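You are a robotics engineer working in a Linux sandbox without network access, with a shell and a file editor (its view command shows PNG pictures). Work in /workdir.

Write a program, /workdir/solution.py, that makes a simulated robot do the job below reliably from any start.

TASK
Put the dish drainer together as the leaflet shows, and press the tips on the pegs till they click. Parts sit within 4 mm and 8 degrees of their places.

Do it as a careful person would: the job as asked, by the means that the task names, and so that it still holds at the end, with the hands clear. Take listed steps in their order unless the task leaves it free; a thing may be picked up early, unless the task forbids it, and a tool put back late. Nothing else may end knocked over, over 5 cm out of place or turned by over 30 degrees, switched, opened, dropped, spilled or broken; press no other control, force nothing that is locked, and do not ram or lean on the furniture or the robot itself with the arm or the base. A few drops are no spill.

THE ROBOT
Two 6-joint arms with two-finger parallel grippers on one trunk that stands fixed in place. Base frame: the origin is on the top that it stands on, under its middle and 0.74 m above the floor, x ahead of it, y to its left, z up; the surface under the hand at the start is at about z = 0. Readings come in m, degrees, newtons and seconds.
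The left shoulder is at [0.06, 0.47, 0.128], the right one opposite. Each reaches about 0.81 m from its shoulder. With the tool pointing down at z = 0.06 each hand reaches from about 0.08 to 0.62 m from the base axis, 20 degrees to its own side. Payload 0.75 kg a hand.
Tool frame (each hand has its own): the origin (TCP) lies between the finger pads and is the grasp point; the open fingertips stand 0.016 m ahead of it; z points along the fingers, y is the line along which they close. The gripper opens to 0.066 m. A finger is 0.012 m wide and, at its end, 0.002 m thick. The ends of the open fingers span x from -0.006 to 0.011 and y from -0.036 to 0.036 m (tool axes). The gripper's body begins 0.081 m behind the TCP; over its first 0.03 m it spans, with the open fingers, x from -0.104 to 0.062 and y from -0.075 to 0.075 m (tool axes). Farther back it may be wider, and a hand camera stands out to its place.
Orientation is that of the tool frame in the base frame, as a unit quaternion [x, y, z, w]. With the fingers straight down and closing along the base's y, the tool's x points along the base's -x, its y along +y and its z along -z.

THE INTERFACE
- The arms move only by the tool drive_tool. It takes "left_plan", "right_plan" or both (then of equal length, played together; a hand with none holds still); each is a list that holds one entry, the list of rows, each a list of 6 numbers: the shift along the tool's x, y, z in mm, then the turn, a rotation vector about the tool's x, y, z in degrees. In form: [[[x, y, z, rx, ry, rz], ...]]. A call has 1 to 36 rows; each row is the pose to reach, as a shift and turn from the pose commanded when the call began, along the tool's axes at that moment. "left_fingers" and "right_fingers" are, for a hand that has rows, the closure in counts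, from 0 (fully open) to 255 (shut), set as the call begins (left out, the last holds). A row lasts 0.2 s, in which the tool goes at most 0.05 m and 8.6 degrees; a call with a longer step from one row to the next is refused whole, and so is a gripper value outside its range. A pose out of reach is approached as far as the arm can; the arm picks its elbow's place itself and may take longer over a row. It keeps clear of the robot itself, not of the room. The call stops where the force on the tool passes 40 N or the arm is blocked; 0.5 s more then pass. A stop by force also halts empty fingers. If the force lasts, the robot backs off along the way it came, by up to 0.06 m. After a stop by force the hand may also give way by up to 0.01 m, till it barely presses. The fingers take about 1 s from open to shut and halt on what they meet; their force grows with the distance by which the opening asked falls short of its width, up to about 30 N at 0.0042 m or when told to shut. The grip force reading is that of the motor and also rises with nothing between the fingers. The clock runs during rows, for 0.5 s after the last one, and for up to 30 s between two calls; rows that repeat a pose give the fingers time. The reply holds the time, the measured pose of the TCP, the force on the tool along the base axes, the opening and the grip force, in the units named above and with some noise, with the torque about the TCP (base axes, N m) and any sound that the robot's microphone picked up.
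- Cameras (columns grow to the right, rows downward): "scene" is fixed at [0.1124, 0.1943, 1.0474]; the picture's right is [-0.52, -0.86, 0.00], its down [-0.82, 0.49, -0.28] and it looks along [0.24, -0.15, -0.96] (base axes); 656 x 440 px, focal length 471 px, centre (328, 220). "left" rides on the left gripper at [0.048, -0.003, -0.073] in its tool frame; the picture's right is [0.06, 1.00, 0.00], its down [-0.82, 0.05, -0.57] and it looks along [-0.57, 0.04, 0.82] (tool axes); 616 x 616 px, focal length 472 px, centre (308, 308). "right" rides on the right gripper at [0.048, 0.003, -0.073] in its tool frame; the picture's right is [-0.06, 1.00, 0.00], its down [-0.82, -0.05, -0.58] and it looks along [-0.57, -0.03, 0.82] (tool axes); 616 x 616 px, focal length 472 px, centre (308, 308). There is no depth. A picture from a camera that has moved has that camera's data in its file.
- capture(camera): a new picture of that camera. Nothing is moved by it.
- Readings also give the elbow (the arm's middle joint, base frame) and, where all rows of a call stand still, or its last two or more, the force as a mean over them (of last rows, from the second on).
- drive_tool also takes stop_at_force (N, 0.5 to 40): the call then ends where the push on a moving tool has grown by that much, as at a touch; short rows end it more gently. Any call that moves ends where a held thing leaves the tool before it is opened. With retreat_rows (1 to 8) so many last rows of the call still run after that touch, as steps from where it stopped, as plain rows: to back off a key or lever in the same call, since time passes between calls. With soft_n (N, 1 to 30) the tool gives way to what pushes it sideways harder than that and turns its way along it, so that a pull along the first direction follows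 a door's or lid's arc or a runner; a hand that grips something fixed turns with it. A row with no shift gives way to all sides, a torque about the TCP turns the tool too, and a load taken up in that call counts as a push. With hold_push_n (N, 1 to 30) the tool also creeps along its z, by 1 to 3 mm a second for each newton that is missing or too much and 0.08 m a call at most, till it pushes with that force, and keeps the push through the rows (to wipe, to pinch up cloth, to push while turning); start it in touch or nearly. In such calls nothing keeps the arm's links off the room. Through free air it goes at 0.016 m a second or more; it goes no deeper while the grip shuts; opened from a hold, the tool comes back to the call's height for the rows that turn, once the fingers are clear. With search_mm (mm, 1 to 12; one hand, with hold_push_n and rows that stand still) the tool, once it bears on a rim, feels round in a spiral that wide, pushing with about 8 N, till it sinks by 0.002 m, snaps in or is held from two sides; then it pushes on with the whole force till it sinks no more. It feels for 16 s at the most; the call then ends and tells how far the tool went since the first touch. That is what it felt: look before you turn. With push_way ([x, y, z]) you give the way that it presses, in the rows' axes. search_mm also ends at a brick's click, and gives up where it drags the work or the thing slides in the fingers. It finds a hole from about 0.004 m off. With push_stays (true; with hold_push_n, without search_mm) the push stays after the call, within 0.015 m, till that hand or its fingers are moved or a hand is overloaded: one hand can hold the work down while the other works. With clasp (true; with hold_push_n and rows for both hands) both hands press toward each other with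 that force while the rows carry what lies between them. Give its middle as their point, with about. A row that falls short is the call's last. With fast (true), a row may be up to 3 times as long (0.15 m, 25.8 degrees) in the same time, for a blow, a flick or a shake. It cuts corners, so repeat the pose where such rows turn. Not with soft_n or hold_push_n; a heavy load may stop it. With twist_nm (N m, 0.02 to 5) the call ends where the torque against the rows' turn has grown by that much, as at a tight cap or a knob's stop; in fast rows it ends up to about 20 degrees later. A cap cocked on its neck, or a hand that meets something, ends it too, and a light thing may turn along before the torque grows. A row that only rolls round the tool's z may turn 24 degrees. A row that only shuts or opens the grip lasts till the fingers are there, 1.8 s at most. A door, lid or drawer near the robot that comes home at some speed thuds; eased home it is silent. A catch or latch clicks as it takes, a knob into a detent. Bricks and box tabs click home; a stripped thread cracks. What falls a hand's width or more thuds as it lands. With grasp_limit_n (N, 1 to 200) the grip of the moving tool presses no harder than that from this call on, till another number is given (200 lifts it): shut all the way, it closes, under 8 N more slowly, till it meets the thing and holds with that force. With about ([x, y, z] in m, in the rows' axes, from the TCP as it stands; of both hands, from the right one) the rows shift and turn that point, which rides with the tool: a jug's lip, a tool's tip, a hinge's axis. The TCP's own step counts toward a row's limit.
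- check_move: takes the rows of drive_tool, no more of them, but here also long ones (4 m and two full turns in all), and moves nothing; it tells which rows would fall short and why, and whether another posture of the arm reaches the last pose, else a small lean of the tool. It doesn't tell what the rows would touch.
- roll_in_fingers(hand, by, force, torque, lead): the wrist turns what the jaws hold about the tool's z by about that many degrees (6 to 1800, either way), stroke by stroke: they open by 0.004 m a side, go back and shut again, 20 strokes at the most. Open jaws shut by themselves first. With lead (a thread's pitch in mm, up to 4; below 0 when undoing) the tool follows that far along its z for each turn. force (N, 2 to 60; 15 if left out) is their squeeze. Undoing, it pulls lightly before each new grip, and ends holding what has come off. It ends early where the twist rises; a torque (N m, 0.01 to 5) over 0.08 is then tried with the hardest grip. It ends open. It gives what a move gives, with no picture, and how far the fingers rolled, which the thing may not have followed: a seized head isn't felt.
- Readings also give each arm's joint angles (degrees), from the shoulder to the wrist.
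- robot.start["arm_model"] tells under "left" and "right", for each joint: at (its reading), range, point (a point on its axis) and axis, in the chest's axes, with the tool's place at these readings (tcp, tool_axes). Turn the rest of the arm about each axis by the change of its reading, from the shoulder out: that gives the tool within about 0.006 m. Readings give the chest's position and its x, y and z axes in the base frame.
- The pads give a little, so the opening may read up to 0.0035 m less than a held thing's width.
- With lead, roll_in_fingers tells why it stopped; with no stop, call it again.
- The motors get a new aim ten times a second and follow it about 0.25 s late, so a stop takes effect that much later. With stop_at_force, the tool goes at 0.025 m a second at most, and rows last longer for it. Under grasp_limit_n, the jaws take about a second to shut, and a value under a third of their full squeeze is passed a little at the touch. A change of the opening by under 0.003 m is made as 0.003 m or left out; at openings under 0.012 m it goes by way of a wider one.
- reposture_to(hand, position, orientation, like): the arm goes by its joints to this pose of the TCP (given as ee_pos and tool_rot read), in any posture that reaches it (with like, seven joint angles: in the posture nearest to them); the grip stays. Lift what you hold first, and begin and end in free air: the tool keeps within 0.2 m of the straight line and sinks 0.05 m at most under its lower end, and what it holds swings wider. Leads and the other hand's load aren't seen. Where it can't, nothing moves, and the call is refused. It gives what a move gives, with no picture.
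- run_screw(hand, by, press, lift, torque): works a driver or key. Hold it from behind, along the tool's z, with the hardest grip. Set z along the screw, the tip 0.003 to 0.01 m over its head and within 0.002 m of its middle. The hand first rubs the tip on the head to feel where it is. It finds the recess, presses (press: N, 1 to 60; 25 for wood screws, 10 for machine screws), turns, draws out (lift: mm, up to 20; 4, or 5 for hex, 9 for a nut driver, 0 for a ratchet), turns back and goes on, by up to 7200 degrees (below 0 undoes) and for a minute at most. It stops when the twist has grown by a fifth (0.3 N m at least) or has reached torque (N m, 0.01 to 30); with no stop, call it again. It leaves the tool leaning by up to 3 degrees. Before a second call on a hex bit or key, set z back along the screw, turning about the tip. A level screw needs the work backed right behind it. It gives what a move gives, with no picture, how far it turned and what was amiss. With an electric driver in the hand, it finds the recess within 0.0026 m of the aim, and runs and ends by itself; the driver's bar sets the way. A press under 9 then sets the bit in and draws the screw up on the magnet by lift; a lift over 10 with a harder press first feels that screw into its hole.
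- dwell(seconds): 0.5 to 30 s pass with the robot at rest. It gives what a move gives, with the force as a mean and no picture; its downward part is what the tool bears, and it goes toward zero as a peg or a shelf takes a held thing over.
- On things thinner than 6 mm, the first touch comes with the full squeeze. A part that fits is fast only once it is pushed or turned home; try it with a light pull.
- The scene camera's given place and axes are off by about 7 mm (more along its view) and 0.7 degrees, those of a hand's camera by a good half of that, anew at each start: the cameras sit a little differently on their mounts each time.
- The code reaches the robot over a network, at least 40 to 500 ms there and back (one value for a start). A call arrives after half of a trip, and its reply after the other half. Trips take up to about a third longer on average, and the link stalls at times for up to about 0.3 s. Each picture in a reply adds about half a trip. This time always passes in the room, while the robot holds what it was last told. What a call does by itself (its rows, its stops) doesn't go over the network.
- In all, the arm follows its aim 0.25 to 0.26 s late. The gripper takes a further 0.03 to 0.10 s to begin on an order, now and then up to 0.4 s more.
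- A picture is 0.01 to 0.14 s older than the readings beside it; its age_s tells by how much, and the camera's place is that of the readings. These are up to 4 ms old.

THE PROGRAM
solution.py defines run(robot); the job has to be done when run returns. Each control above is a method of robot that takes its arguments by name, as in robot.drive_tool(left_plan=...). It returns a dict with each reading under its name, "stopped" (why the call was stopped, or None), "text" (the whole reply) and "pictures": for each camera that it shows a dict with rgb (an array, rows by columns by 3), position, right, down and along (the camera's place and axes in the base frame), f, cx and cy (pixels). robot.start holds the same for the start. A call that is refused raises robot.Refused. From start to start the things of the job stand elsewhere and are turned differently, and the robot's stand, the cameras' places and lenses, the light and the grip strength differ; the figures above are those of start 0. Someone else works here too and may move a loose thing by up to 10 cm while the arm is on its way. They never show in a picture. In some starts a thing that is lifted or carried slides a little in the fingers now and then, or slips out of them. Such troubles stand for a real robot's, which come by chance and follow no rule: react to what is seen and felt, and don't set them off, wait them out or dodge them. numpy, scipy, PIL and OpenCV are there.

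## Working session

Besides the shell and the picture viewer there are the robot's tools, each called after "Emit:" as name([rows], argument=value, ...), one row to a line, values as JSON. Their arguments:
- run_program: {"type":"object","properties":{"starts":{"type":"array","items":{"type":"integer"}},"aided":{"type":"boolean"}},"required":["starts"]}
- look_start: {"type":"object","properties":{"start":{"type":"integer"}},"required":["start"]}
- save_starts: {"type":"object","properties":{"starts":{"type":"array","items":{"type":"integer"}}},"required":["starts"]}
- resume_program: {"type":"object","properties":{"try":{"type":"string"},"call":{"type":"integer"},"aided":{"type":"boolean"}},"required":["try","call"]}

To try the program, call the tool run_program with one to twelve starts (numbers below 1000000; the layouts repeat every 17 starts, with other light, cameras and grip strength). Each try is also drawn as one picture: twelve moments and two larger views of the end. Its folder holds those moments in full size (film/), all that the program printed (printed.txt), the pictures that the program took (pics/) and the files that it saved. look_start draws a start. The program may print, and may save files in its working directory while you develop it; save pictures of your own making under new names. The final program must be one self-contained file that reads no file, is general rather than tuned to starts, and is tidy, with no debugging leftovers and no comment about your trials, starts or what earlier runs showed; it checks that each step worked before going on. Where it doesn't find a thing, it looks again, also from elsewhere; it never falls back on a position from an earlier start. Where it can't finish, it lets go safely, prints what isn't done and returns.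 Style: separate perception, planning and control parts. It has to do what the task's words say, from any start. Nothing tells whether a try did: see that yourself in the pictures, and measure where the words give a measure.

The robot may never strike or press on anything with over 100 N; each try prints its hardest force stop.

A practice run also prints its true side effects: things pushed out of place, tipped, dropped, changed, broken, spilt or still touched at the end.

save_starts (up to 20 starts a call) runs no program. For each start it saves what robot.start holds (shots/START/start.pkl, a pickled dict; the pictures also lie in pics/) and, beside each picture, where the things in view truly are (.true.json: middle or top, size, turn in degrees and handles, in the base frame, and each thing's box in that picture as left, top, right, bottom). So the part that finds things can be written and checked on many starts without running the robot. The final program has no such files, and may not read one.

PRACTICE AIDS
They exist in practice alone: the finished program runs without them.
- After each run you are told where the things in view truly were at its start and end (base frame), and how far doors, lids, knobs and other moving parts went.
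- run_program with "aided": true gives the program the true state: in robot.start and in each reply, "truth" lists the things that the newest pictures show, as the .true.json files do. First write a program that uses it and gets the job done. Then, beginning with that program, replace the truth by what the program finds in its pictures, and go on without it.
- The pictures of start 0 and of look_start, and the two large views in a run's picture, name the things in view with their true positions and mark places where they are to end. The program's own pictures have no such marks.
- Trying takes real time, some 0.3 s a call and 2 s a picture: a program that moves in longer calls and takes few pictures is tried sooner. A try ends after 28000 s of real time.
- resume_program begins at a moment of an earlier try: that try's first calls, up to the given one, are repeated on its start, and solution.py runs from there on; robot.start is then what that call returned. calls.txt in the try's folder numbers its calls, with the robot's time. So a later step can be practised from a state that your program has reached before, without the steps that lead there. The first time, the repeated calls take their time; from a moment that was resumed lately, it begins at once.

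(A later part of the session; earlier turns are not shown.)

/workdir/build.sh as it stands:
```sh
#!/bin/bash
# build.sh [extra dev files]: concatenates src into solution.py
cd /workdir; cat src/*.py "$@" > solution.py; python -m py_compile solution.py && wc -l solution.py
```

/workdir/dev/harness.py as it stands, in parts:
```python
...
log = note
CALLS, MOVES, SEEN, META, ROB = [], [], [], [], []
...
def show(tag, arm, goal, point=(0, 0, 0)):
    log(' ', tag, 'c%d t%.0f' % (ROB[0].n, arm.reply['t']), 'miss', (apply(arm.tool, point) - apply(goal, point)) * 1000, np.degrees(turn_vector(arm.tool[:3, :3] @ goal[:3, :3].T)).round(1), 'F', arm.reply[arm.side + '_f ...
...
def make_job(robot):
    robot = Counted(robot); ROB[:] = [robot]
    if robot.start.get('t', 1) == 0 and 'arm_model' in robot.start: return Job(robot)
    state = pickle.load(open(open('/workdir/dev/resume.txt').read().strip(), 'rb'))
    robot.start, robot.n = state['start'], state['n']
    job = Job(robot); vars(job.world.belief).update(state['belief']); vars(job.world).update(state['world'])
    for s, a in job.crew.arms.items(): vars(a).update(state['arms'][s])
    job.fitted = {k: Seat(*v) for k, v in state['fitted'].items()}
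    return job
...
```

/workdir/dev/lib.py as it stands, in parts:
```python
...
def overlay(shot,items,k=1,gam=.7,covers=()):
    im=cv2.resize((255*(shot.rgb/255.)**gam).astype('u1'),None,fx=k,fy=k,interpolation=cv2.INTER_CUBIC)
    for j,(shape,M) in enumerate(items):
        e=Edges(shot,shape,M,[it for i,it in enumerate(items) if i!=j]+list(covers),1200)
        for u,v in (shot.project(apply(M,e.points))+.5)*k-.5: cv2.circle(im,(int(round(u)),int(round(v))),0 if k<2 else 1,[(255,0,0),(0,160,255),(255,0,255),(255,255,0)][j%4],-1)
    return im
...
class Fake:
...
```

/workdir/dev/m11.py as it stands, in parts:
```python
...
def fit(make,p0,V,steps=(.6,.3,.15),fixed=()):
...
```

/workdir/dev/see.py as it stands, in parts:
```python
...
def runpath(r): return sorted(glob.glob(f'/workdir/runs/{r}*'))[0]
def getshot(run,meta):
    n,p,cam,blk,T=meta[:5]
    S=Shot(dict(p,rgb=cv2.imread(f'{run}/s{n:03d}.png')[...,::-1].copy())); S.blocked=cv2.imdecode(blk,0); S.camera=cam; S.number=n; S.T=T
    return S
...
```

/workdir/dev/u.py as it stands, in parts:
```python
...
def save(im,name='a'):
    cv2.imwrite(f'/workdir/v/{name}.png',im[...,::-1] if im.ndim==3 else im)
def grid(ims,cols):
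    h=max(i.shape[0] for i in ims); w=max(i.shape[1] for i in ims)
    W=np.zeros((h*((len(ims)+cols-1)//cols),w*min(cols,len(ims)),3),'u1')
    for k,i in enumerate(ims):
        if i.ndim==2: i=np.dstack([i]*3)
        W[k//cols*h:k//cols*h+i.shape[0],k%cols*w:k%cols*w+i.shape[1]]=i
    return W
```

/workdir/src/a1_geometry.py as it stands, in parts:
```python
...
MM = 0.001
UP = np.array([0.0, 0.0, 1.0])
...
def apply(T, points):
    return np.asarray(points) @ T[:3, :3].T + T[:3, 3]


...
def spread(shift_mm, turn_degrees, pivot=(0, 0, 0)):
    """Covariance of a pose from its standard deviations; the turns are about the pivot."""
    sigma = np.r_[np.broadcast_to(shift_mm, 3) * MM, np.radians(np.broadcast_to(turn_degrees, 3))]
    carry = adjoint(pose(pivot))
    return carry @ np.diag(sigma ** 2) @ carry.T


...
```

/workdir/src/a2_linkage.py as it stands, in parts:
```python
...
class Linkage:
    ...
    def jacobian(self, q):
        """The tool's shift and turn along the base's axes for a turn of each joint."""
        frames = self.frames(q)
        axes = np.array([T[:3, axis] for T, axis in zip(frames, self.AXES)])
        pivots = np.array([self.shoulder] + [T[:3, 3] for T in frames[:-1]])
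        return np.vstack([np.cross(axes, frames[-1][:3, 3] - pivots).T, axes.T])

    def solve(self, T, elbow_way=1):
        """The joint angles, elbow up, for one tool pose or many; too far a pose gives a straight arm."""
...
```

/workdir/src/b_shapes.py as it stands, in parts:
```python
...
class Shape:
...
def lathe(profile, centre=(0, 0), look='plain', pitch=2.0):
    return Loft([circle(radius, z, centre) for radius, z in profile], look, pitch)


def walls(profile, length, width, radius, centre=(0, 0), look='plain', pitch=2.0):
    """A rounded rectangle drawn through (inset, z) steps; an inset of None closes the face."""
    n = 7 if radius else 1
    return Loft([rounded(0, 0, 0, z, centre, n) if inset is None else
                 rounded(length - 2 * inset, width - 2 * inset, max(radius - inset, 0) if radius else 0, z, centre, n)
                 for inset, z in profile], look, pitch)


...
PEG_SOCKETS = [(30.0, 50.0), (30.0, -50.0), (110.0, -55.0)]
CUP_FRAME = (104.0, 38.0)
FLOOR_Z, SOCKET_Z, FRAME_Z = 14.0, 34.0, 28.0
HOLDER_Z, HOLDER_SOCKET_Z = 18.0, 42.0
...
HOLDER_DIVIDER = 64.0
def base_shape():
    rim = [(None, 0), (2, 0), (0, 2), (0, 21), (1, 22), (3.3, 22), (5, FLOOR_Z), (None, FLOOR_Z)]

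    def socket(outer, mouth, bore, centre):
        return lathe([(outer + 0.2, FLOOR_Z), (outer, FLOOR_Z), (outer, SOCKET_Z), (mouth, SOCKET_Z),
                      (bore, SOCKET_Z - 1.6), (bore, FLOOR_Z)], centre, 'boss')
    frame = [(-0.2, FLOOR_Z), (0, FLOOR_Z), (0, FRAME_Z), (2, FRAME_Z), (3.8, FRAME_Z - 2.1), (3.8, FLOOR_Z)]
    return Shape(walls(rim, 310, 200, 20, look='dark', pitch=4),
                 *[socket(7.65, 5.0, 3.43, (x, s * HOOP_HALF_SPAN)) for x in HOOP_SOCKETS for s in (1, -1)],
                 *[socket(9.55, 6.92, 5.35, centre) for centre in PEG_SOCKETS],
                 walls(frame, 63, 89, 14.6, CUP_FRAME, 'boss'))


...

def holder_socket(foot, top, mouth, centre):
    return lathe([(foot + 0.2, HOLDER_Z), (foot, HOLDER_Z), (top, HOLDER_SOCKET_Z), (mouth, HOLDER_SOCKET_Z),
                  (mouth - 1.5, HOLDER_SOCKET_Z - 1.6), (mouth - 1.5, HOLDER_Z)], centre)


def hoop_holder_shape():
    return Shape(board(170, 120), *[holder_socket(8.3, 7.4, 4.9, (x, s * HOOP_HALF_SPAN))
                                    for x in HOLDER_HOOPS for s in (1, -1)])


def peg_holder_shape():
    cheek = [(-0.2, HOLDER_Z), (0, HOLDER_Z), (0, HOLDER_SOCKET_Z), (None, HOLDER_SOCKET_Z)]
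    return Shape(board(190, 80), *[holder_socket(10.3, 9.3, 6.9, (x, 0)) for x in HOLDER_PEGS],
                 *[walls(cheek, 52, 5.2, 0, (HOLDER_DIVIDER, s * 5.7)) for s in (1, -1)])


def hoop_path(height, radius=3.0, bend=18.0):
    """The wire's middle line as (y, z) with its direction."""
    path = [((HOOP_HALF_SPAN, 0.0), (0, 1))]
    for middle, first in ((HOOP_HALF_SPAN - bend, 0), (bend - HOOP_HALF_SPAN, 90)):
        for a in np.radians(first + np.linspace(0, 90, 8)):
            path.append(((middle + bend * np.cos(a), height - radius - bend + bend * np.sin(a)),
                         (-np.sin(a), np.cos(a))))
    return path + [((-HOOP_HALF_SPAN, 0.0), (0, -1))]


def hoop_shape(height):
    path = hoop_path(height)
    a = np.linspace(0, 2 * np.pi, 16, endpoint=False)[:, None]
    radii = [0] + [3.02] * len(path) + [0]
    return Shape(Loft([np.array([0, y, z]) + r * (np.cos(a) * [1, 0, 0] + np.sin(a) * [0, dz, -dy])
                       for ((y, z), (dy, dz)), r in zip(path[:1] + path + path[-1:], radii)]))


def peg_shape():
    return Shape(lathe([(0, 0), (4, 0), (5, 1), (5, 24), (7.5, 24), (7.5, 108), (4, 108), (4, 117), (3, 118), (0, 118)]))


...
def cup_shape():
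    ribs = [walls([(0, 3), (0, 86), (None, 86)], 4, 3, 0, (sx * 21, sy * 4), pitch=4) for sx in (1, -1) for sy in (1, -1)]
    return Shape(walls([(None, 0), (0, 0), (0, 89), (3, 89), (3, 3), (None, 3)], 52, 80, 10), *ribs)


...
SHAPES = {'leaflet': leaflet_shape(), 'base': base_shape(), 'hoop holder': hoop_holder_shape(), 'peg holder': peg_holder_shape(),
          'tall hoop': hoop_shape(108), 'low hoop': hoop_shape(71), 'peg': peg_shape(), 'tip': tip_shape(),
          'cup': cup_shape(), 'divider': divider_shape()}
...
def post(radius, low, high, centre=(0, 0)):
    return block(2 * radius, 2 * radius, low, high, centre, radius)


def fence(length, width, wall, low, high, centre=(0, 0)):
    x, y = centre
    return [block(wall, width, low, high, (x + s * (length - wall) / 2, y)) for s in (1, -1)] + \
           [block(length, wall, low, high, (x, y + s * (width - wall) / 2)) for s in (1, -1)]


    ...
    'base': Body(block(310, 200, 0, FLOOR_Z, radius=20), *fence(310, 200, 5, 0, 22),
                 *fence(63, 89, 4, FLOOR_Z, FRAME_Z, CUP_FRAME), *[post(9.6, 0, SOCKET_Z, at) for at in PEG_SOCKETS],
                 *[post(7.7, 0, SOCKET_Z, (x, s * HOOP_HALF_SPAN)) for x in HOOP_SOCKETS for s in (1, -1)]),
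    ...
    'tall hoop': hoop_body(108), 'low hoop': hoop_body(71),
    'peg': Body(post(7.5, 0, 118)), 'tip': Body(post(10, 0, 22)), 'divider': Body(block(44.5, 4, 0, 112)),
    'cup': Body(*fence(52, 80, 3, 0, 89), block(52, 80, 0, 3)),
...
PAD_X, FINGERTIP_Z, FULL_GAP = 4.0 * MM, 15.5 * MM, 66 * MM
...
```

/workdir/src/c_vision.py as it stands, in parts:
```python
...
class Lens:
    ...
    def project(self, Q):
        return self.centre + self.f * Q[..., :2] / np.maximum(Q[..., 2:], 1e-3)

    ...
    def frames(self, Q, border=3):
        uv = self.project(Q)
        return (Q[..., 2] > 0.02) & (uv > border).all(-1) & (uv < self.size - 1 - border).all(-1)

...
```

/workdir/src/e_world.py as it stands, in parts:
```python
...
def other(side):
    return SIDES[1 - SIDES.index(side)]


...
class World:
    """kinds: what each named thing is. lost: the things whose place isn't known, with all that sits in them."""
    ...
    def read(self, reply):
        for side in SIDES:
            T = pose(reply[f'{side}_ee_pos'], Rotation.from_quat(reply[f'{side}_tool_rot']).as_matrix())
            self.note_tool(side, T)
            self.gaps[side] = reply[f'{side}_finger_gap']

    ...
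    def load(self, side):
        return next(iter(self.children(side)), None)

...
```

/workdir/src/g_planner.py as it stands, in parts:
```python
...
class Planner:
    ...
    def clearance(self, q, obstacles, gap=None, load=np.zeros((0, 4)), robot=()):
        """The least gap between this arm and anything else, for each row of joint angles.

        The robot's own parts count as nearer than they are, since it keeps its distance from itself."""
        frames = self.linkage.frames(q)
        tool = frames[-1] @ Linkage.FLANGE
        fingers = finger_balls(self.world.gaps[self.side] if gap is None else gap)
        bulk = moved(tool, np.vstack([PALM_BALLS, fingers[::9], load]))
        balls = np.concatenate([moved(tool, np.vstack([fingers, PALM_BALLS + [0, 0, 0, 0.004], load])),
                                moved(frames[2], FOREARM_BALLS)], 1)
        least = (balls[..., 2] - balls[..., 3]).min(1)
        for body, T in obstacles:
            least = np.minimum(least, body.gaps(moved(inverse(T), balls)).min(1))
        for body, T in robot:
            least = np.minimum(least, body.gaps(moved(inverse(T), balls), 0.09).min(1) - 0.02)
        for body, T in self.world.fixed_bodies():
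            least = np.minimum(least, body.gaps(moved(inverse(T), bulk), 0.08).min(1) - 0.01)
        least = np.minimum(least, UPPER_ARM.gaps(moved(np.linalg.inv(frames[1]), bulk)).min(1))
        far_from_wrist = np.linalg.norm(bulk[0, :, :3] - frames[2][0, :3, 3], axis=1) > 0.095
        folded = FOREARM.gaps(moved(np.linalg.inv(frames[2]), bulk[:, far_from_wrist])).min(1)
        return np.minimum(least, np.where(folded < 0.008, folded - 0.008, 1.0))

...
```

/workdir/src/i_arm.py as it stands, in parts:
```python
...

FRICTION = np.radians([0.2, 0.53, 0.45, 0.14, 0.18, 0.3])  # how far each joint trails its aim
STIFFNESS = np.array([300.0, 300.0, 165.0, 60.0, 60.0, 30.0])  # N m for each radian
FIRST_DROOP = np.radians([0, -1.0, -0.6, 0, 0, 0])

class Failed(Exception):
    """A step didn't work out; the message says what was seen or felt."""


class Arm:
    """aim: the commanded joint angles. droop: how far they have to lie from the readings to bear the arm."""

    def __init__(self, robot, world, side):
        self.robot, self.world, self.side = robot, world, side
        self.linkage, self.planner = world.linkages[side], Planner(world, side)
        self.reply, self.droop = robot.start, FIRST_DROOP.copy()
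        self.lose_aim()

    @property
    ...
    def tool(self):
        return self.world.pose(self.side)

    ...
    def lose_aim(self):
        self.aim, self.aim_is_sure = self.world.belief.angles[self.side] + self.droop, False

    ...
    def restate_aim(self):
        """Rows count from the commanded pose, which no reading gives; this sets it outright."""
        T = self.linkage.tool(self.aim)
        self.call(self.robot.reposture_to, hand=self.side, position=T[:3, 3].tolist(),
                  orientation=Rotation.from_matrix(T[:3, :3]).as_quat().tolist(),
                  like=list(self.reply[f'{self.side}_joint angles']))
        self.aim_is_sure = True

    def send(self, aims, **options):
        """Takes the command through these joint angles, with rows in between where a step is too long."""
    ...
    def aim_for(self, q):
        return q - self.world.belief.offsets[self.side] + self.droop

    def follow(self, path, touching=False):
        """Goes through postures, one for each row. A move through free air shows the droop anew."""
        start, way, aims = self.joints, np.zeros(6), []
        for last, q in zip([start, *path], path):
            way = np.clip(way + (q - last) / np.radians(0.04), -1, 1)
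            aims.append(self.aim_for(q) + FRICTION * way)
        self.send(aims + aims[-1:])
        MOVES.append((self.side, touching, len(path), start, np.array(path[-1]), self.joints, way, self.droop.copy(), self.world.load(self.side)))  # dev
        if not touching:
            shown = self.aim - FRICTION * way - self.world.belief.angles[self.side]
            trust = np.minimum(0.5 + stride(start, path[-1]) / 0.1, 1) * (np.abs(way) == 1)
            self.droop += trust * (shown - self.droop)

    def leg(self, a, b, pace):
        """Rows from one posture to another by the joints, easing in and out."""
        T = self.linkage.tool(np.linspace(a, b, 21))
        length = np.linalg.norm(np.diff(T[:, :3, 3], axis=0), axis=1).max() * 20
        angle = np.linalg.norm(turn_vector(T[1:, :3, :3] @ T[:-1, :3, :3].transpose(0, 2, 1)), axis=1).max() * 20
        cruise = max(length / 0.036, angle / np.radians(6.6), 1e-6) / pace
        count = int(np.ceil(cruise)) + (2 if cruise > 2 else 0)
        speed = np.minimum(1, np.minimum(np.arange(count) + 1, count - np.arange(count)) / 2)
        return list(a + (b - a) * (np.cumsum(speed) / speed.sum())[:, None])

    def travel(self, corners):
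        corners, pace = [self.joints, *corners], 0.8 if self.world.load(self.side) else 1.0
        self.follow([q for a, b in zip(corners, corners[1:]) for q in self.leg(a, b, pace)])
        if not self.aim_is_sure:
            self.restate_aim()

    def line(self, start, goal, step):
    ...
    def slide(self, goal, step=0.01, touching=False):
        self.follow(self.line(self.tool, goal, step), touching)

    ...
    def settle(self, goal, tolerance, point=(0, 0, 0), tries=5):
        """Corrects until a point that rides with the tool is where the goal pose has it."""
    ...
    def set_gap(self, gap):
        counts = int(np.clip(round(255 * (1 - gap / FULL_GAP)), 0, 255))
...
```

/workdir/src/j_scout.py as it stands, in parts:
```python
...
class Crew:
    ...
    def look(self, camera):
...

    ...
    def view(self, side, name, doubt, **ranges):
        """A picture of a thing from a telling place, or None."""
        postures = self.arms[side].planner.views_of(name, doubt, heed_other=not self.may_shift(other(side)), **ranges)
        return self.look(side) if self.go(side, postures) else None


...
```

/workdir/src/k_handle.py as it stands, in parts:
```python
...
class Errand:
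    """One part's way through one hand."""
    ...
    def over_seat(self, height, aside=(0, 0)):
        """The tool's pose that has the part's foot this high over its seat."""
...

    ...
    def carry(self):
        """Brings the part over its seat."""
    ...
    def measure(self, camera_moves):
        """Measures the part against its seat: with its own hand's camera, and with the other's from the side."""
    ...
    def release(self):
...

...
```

View /workdir/v/a.png

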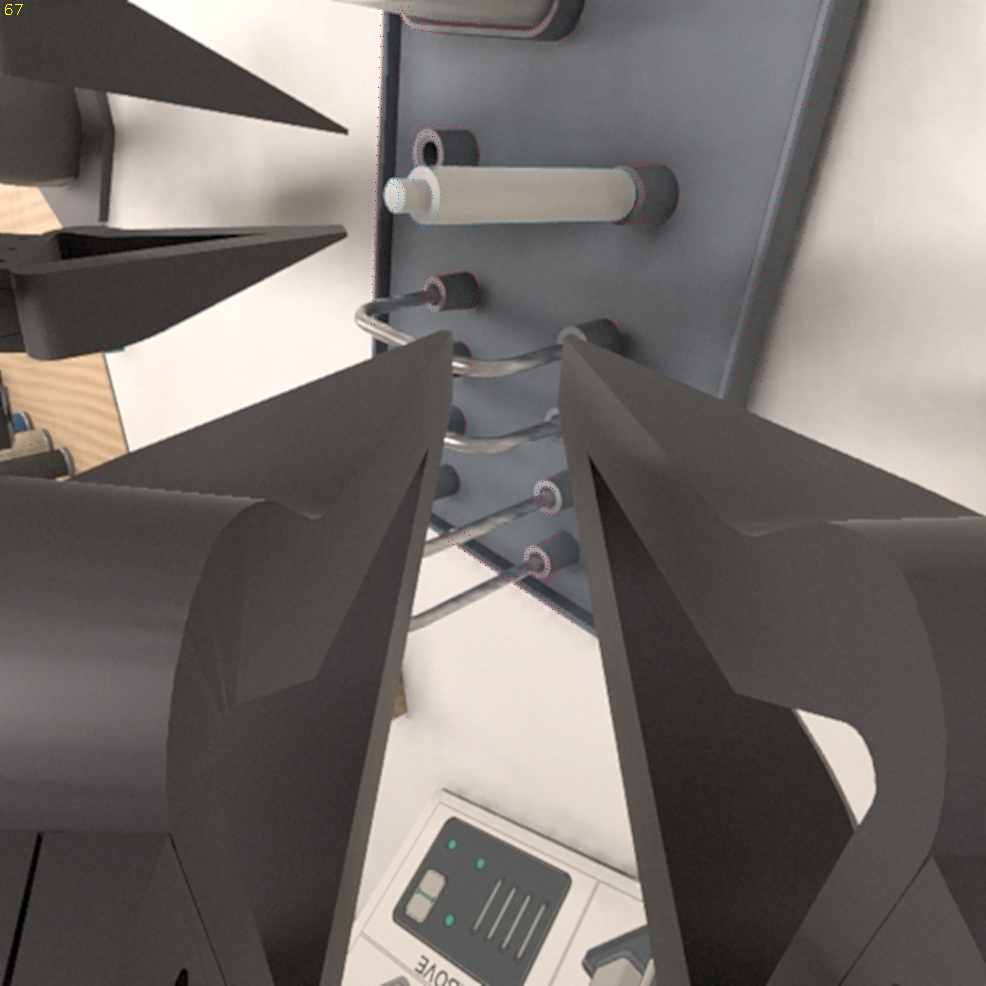

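```bash
cd /workdir/dev; cat > m14.py <<'EOF'
from m11 import *
R=['013_start1','013_start2']
V=[]
for r in R:
    run=runpath(r); META,SEEN=pickle.load(open(run+'/seen.pkl','rb')); MM_={m[0]:m for m in META}; last={s[0]:s for s in SEEN if s[1]=='base' and s[5]>.5 and MM_[s[0]][2]!='scene' and s[0]<13}
    for n,s in list(last.items())[::2]: V.append([getshot(run,MM_[n]),s[4],spread(.15,.03),[],s[4]])
if sys.argv[1]=='a':
    fit(lambda cx,cy,l,w,r,top,flat,ch,cz: Shape(walls([(-.2,14),(0,14),(0,top),(flat,top),(flat+ch,top-cz),(flat+ch,14)],l,w,r,(cx,cy),'boss')),[105,38,61,89,14.6,28,2,1.8,2.1],V,(.4,.2,.1))
else:
    fit(lambda i0,z0,z1,i1,top,i2,i3,fl,r,l,w: Shape(walls([(None,0),(i0,0),(0,z0),(0,z1),(i1,top),(i2,top),(i3,fl),(None,fl)],l,w,r,look='dark',pitch=4)),[2,2,21,1,22,3.3,5,14,20,310,200],V,(.4,.2))
EOF
(timeout 570 python m14.py a > /tmp/a.txt &) ; timeout 570 python m14.py b; sleep 5; cat /tmp/a.txt
python - <<'EOF'
from see import *
ims=[]
for r,n,kind,c in (('013_start1',14,'peg holder',(15,0,32)),('013_start2',14,'peg holder',(64,0,32)),('013_start1',13,'hoop holder',(-20,40,32)),('013_start2',14,'peg holder',(-75,0,32)),('013_start1',66,'base',(0,100,14)),('013_start2',19,'hoop holder',(-20,40,32))):
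    run=runpath(r); META,SEEN=pickle.load(open(run+'/seen.pkl','rb')); S=getshot(run,{m[0]:m for m in META}[n]); M=[x for x in SEEN if x[0]==n and x[1]==kind][-1][4]
    Q=apply(M,np.array(c)*MM); uv=S.project(Q); k=330/(S.f*(.07 if c[0]==64 else .045)/Q[2])
    im=overlay(S,[(SHAPES[kind],M)],k,.8); ims.append(cv2.warpAffine(im,np.array([[1,0,165-uv[0]*k],[0,1,165-uv[1]*k]]).round(),(330,330)))
save(grid(ims,3))
EOF
```

```text
[  2.    2.   21.    1.   22.    3.3   5.   14.   20.  310.  200. ] [0.49 0.48 0.5  0.51 0.53 0.67 0.61 0.72 0.54 0.46 0.7 ]
[  1.2   2.8  21.4   1.   22.    4.1   5.   14.4  20.  310.  200. ] [0.52 0.49 0.48 0.64 0.62 0.68 0.7  0.7  0.65 0.57 0.72]
[  0.8   3.2  21.4   1.   22.    4.1   5.   14.4  20.2 310.  199.8] [0.53 0.5  0.52 0.61 0.63 0.68 0.7  0.69 0.65 0.57 0.7 ]
[105.   38.   61.   89.   14.6  28.    2.    1.8   2.1] [0.75 0.69 0.64 0.83 0.8  0.88 0.74 0.9  0.76 0.76 0.69]
[105.   38.   61.   89.   14.6  28.    2.    1.8   2.1] [0.75 0.69 0.64 0.83 0.8  0.88 0.74 0.9  0.76 0.76 0.69]
[105.   38.   61.2  89.   14.6  28.    2.    1.8   2.3] [0.76 0.7  0.64 0.83 0.8  0.89 0.74 0.91 0.76 0.78 0.71]
[105.   38.   61.2  89.2  14.6  28.    2.1   1.7   2.3] [0.77 0.71 0.65 0.84 0.8  0.88 0.76 0.9  0.77 0.8  0.73]
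```

View /workdir/v/a.png

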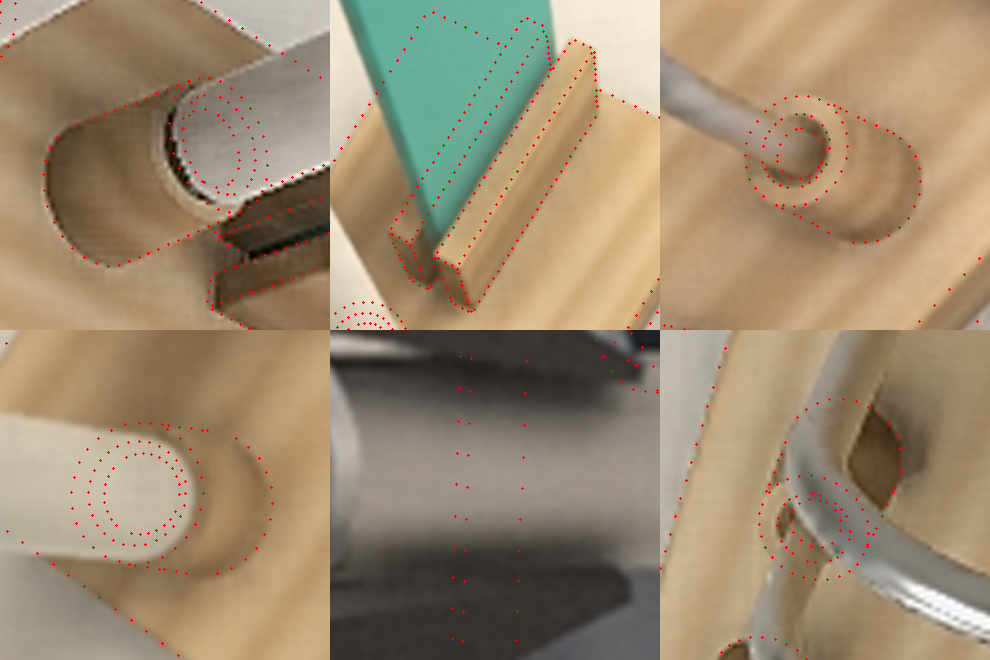

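```bash
cd /workdir; python - <<'EOF'
p='src/b_shapes.py'; s=open(p).read()
def rep(a,b):
    global s
    assert a in s,a
    s=s.replace(a,b)
rep("CUP_FRAME = (104.0, 38.0)","CUP_FRAME = (105.0, 38.0)")
rep("rim = [(None, 0), (2, 0), (0, 2), (0, 21), (1, 22), (3.3, 22), (5, FLOOR_Z), (None, FLOOR_Z)]","rim = [(None, 0), (0.9, 0), (0, 3), (0, 21.3), (1, 22), (4.1, 22), (5, FLOOR_Z), (None, FLOOR_Z)]")
rep("(3.8, FRAME_Z - 2.1), (3.8, FLOOR_Z)]","(3.8, FRAME_Z - 2.2), (3.8, FLOOR_Z)]")
rep("walls(frame, 63, 89, 14.6,","walls(frame, 61.2, 89.2, 14.6,")
rep("fence(63, 89, 4,","fence(61, 89, 4,")
rep('''def holder_socket(foot, top, mouth, centre):
    return lathe([(foot + 0.2, HOLDER_Z), (foot, HOLDER_Z), (top, HOLDER_SOCKET_Z), (mouth, HOLDER_SOCKET_Z),
                  (mouth - 1.5, HOLDER_SOCKET_Z - 1.6), (mouth - 1.5, HOLDER_Z)], centre)''','''def holder_socket(foot, top, mouth, z, centre):
    return lathe([(foot + 0.2, HOLDER_Z), (foot, HOLDER_Z), (top, z), (mouth, z), (mouth - 1, z - 1.6), (mouth - 1, HOLDER_Z)],
                 centre)''')
rep("holder_socket(8.3, 7.4, 4.9, (x,","holder_socket(8.2, 7.4, 4.8, HOLDER_SOCKET_Z, (x,")
rep("holder_socket(10.3, 9.3, 6.9, (x, 0))","holder_socket(10.3, 9.4, 6.8, 38.4, (x, 0))")
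rep("walls(cheek, 52, 5.2, 0, (HOLDER_DIVIDER, s * 5.7))","walls(cheek, 50.4, 5.6, 0, (HOLDER_DIVIDER, s * 5.8))")
rep("bend=18.0","bend=18.7")
rep("hoop_shape(108)","hoop_shape(108.3)"); rep("hoop_shape(71)","hoop_shape(71.2)")
rep("[(0, 0), (4, 0), (5, 1), (5, 24), (7.5, 24), (7.5, 108), (4, 108), (4, 117), (3, 118), (0, 118)]","[(0, 0), (5.1, 0), (5.1, 21), (8.1, 21), (7, 108), (4, 108), (4, 117), (3, 118), (0, 118)]")
rep("post(7.5, 0, 118)","post(8, 0, 118)")
rep("[(0, 3), (0, 86), (None, 86)]","[(0, 3), (0, 85.5), (None, 85.5)]")
open(p,'w').write(s)
EOF
cd dev; cat > k3.py <<'EOF'
from lib import *
import sys
SAG=np.radians([[0,0,0],[.9,.55,0],[0,.63,.1],[0,0,.6],[0,0,.3],[0,0,0]])
def sag(L,q):
    F=L.frames(q); return (SAG*(L.jacobian(q)[3:].T@np.cross(UP,[F[k][:3,0] for k in (1,2,5)]).T)).sum(1)
K=np.array([43,265,227,10.4,37,10.4])
for run,rng in (('013_start1',list(range(340,345))+[370,371,372,427,428]),('013_start2',range(343,349))):
    MOVES,CALLS=pickle.load(open('/workdir/runs/'+run+'/moves.pkl','rb')); W=World(Fake(int(run.split('start')[1])%17))
    for c in CALLS:
        if c[0] in rng:
            L=W.linkages[c[1]]; d=c[4]-c[5]+sag(L,c[5]); J=L.jacobian(c[5]); w=-np.linalg.solve(J.T,K*d)
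            print(c[0],np.degrees(d).round(2),'Fpred',w.round(1),'read',c[6],c[7],'unit',(J[2]*-1).round(2))
EOF
python k3.py
```

```text
340 [-0.41 -0.26  0.91  0.23 -0.04 -0.25] Fpred [ 4.2 34.2 10.8 -6.9  0.8  0. ] read [1.3, 14.6, 5.8] [-0.15, 0.0, -0.07] unit [-0.    0.64  0.41 -0.01  0.11 -0.  ]
341 [-0.21  1.08  0.92 -0.1   0.11  0.11] Fpred [ 0.7  6.1 11.8 -2.2  0.2  0. ] read [-0.4, 0.5, 6.4] [-0.12, 0.09, -0.03] unit [-0.    0.63  0.41 -0.01  0.11 -0.  ]
342 [-0.26  1.94  1.27 -0.07  0.36 -0.07] Fpred [-0.6 -1.6 16.1 -1.3  0.  -0.1] read [-1.4, -3.9, 9.4] [-0.13, -0.09, 0.06] unit [-0.    0.63  0.41 -0.01  0.11 -0.  ]
343 [-0.22  2.59  1.56 -0.21  0.89  0.18] Fpred [-1.3 -7.3 19.  -0.3 -0.1 -0. ] read [-2.0, -4.1, 14.9] [-0.02, 0.16, -0.12] unit [-0.    0.63  0.41 -0.01  0.11 -0.  ]
344 [-0.16  3.    1.89 -0.56  1.05  0.18] Fpred [-0.9 -5.6 23.  -0.8  0.   0. ] read [-0.7, 3.9, 20.3] [-0.24, 0.05, -0.05] unit [-0.    0.63  0.41 -0.01  0.11 -0.  ]
370 [ 0.01  1.06  0.57  0.82  0.86 -0.25] Fpred [-0.7 -6.2  6.   1.1  0.1  0.5] read [1.2, 10.1, 8.1] [0.1, -0.11, -0.07] unit [-0.    0.61  0.39  0.07  0.08 -0.  ]
371 [0.07 1.86 1.04 0.75 0.74 0.07] Fpred [-0.8 -8.  12.6  0.8  0.6  0.7] read [-1.3, 4.0, 12.8] [0.03, -0.11, -0.1] unit [-0.    0.61  0.39  0.07  0.08 -0.  ]
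372 [0.07 2.33 1.09 0.9  0.93 0.1 ] Fpred [ -2.  -16.6  13.4   2.4   0.5   1.3] read [-0.3, -3.9, 12.4] [0.16, -0.22, 0.1] unit [-0.    0.61  0.38  0.07  0.08 -0.  ]
427 [1.64 2.37 0.76 0.66 0.1  0.04] Fpred [ -2.2 -19.   17.8   3.4  -0.3   0.2] read [4.8, 0.9, 15.6] [0.47, 0.52, 0.06] unit [-0.    0.51  0.3   0.01  0.02 -0.  ]
428 [ 2.35  4.43  1.95  0.5  -1.37  0.64] Fpred [ -1.5 -21.2  39.1   2.4   0.4   0.3] read [4.1, -6.2, 37.9] [0.17, 0.58, 0.21] unit [-0.    0.51  0.31  0.01  0.03 -0.  ]
343 [ 0.21  0.53  0.66 -0.13 -0.04  0.45] Fpred [ 0.2 -1.8  9.   1.2  0.3  0.1] read [-1.2, -1.6, 6.4] [0.13, 0.04, 0.02] unit [ 0.    0.41  0.37  0.03  0.08 -0.  ]
344 [-0.01  0.42  0.88  0.48  0.1  -0.3 ] Fpred [ 4.  -4.8  9.7  1.6  1.  -0.4] read [0.1, -2.5, 7.3] [-0.02, -0.13, 0.06] unit [ 0.    0.4   0.37  0.03  0.08 -0.  ]
345 [ 0.1   1.13  1.32  0.67  0.41 -0.24] Fpred [ 1.1 -1.5 16.8  1.5  0.5 -0.1] read [-0.6, -1.6, 11.7] [0.01, -0.13, -0.01] unit [ 0.    0.4   0.37  0.03  0.08 -0.  ]
346 [0.19 1.62 1.8  0.24 0.58 0.05] Fpred [ 0.4 -1.7 23.4  2.1  0.4  0.1] read [1.8, -1.9, 16.7] [0.12, -0.08, -0.05] unit [ 0.    0.4   0.37  0.03  0.08 -0.  ]
347 [0.23 2.11 2.14 0.12 0.92 0.24] Fpred [-1.4  0.  28.5  2.1  0.   0.3] read [0.5, -1.6, 21.3] [0.18, -0.17, -0.06] unit [ 0.    0.4   0.37  0.03  0.08 -0.  ]
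348 [-0.06  2.43  2.13  0.59  1.12 -0.42] Fpred [-3.2  4.4 29.7  1.2 -0.3  0.2] read [0.1, -1.4, 23.5] [0.08, -0.25, 0.03] unit [ 0.    0.4   0.36  0.03  0.08 -0.  ]
```

```bash
cd /workdir; python - <<'EOF'
p='src/i_arm.py'; s=open(p).read()
def rep(a,b):
    global s
    assert a in s,a
    s=s.replace(a,b)
a=s.index('FRICTION = '); b=s.index('class Failed')
s=s[:a]+'''FRICTION = np.radians([0.28, 0.6, 0.43, 0.12, 0.13, 0.25])  # how far each joint trails its aim
STIFFNESS = np.array([80.0, 265.0, 270.0, 35.0, 70.0, 15.0])  # N m for each radian
# How far each joint sags under the upper arm, the forearm and the hand when these stand out level.
SAG = np.radians([[0, 0, 0], [0.9, 0.55, 0], [0, 0.63, 0.1], [0, 0, 0.6], [0, 0, 0.3], [0, 0, 0]])


'''+s[b:]
rep('''"""aim: the commanded joint angles. droop: how far they have to lie from the readings to bear the arm."""''','''"""aim: the commanded joint angles. bias: how far they lie from the readings, beyond sag and friction."""''')
rep("self.reply, self.droop = robot.start, FIRST_DROOP.copy()","self.reply, self.bias = robot.start, np.zeros(6)")
rep("self.world.belief.angles[self.side] + self.droop, False","self.world.belief.angles[self.side].copy(), False")
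rep('''        return q - self.world.belief.offsets[self.side] + self.droop
''','''        frames = self.linkage.frames(q)
        levers = np.cross(UP, [frames[k][:3, 0] for k in (1, 2, 5)])
        sag = (SAG * (levers @ self.linkage.jacobian(q)[3:]).T).sum(1)
        return q - self.world.belief.offsets[self.side] - sag + self.bias
''')
a=s.index('    def follow('); b=s.index('    def leg(')
s=s[:a]+'''    def follow(self, path, touching=False, force=np.zeros(3)):
        """Goes through postures, one for each row, with a force (base axes) on what the tool touches."""
        start, way, aims = self.joints, np.zeros(6), []
        wind = self.linkage.jacobian(start)[:3].T @ force / STIFFNESS
        for last, q in zip([start, *path], path):
            way = np.clip(way + (q - last) / np.radians(0.04), -1, 1)
            aims.append(self.aim_for(q) + wind + FRICTION * way)
        self.send(aims + aims[-1:])
        MOVES.append((self.side, touching, len(path), start, np.array(path[-1]), self.joints, way, aims[-1] - FRICTION * way - path[-1] + self.world.belief.offsets[self.side], self.world.load(self.side)))  # dev
        if not touching:
            self.bias += (0.25 if self.aim_is_sure else 0.7) * (np.abs(way) == 1) * (path[-1] - self.joints)

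'''+s[b:]
rep('''        if not self.aim_is_sure:
            self.restate_aim()''','''        if not self.aim_is_sure:
            self.aim, self.bias = self.aim_for(corners[-1]) - self.bias, np.zeros(6)
            self.restate_aim()''')
open(p,'w').write(s)
p='dev/harness.py'; s=open(p).read()
rep("    for s, a in job.crew.arms.items(): vars(a).update(state['arms'][s])","    for s, a in job.crew.arms.items(): vars(a).update(state['arms'][s])\n    job.__dict__.update(state.get('job', {}))")
open(p,'w').write(s)
p='src/j_scout.py'; s=open(p).read()
rep('''        postures = self.arms[side].planner.views_of''','''        if self.world.load(side) is None and self.arms[side].gap < FULL_GAP - 3 * MM:
            self.arms[side].set_gap(FULL_GAP)
        postures = self.arms[side].planner.views_of''')
open(p,'w').write(s)
EOF
cat > dev/e5.py <<'EOF'
OFFS=[(.0025,0),(0,-.0025),(-.002,.002)]*3
def put(self):
    self.carry(); arm, rim = self.arm, self.seat.depth
    arm.slide(self.over_seat(rim + 0.01), 0.006); self.measure(True)
    off = OFFS.pop(0)
    arm.slide(self.over_seat(rim + 0.002, off), 0.004); arm.settle(self.over_seat(rim + 0.002, off), 0.0009, self.foot)
    show('over', arm, self.over_seat(rim), self.foot)
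    way = arm.linkage.tool(arm.aim)[:3, :3].T @ -UP
    try: arm.send([arm.aim] * 3, hold_push_n=25 if self.kind == 'tip' else 6, search_mm=5, push_way=way.round(3).tolist())
    except Failed as e: log(e)
    show('searched', arm, self.over_seat(0), self.foot)
    self.crew.look(other(self.side)); self.measure(False)
    show('measured', arm, self.over_seat(0), self.foot)
    arm.send([arm.aim] * 3)
    show('still', arm, self.over_seat(0), self.foot)
    arm.lose_aim()
    self.release()
Errand.put = put
EOF
./build.sh dev/harness.py dev/e5.py; echo /workdir/runs/013_start1/ck226.pkl > dev/resume.txt; sed -n 224,228p runs/013_start1/calls.txt
```

```text
2217 solution.py
224 434.2 s drive_tool
225 436.3 s drive_tool
226 436.4 s capture
227 436.9 s capture
228 438.7 s drive_tool
```

Emit:
resume_program(try="013_start1", call=226)

```text
start 1: the program ran to its end; ended at 737 s after 141 calls; force stops 0; side effects: none; picture: runs/014_start1/film.png
truly, at the start (base frame, m): drainer base middle [0.241, 0.068, 0.017], turned 162.0 degrees; tall plate hoop middle [0.453, 0.335, 0.072], turned -89.0 degrees; tall plate hoop middle [0.455, 0.255, 0.072], turned -89.0 degrees; low plate hoop middle [0.452, 0.375, 0.054], turned -89.0 degrees; low plate hoop middle [0.454, 0.295, 0.054], turned -89.0 degrees; glass peg middle [0.487, -0.121, 0.077], turned -91.0 degrees; glass peg middle [0.486, -0.166, 0.077], turned -91.0 degrees; glass peg middle [0.485, -0.211, 0.077], turned -91.0 degrees; cutlery cup middle [0.261, -0.344, 0.045], turned 122.0 degrees; cup divider middle [0.484, -0.26, 0.074], turned -91.0 degrees; peg tip middle [0.262, -0.472, 0.011], turned 91.0 degrees; peg tip middle [0.41, -0.11, 0.011], turned -75.0 degrees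; peg tip middle [0.426, -0.423, 0.011], turned -1.0 degrees; peg holder middle [0.485, -0.196, 0.021], turned -91.0 degrees; drainer leaflet middle [0.648, 0.141, 0.133], turned -84.0 degrees; hoop holder middle [0.453, 0.315, 0.021], turned -89.0 degrees
truly, at the end (base frame, m): drainer base middle [0.241, 0.068, 0.017], turned 162.0 degrees; tall plate hoop middle [0.36, 0.029, 0.068], turned 161.0 degrees; tall plate hoop middle [0.329, 0.039, 0.068], turned 162.0 degrees; low plate hoop middle [0.297, 0.049, 0.05], turned 162.0 degrees; low plate hoop middle [0.267, 0.059, 0.05], turned 162.0 degrees; glass peg middle [0.194, 0.031, 0.073], turned -52.0 degrees; glass peg middle [0.228, 0.124, 0.073], turned -53.0 degrees; glass peg middle [0.153, 0.151, 0.073], turned -30.0 degrees; cutlery cup middle [0.13, 0.066, 0.059], turned 162.0 degrees; cup divider middle [0.13, 0.065, 0.074], turned -18.0 degrees; peg tip middle [0.262, -0.472, 0.011], turned 91.0 degrees; peg tip middle [0.152, 0.146, 0.138], turned -4.0 degrees; peg tip middle [0.228, 0.124, 0.135], turned 116.0 degrees; hoop holder middle [0.449, 0.317, 0.021], turned -87.0 degrees; drainer leaflet middle [0.648, 0.141, 0.133], turned -84.0 degrees; peg holder middle [0.484, -0.197, 0.021], turned -92.0 degrees
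the right arm stopped: out of reach
Not finished: the right arm stopped: out of reach
```

```bash
cd /workdir; ls; ls src dev runs; wc -l src/*.py; cat build.sh
```

```text
__pycache__
build.sh
dev
old
pics
runs
shots
solution.py
src
start0
v
dev:
a1.py
a2.py
a3.py
a4.py
b0.pkl
b1.pkl
b2.pkl
b3.pkl
b4.pkl
cal.pkl
cal2.pkl
e1.py
e2.py
e3.py
e4.py
e5.py
f1.py
g1.py
g2.py
g3.py
g4.py
g5.py
harness.py
k1.py
k2.py
k3.py
kin.py
lib.py
m1.py
m10.py
m11.py
m12.py
m13.py
m14.py
m2.py
m3.py
m4.py
m5.py
m6.py
m7.py
m8.py
m9.py
meas.py
mont.py
resume.txt
s1.py
see.py
shapes0.py
t1.py
t10.py
t11.py
t2.py
t3.py
t4.py
t5.py
t6.py
t7.py
t8.py
t9.py
u.py
xlib.py

runs:
002_start0
003_start0
004_start0
005_start0
006_start0
006_start4
006_start7
007_start4
008_start0
009_start0
010_start0
011_start0
012_start0
013_start1
013_start2
014_start1

src:
a1_geometry.py
a2_linkage.py
b_shapes.py
c_vision.py
d_belief.py
e_world.py
f_search.py
g_planner.py
h_grasps.py
i_arm.py
j_job.py
j_scout.py
k_handle.py
l_job.py
    97 src/a1_geometry.py
    69 src/a2_linkage.py
   339 src/b_shapes.py
   226 src/c_vision.py
    94 src/d_belief.py
   189 src/e_world.py
   114 src/f_search.py
   149 src/g_planner.py
   115 src/h_grasps.py
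   138 src/i_arm.py
   128 src/j_job.py
   186 src/j_scout.py
   180 src/k_handle.py
    88 src/l_job.py
  2112 total
#!/bin/bash
# build.sh [extra dev files]: concatenates src into solution.py
cd /workdir; cat src/*.py "$@" > solution.py; python -m py_compile solution.py && wc -l solution.py
```

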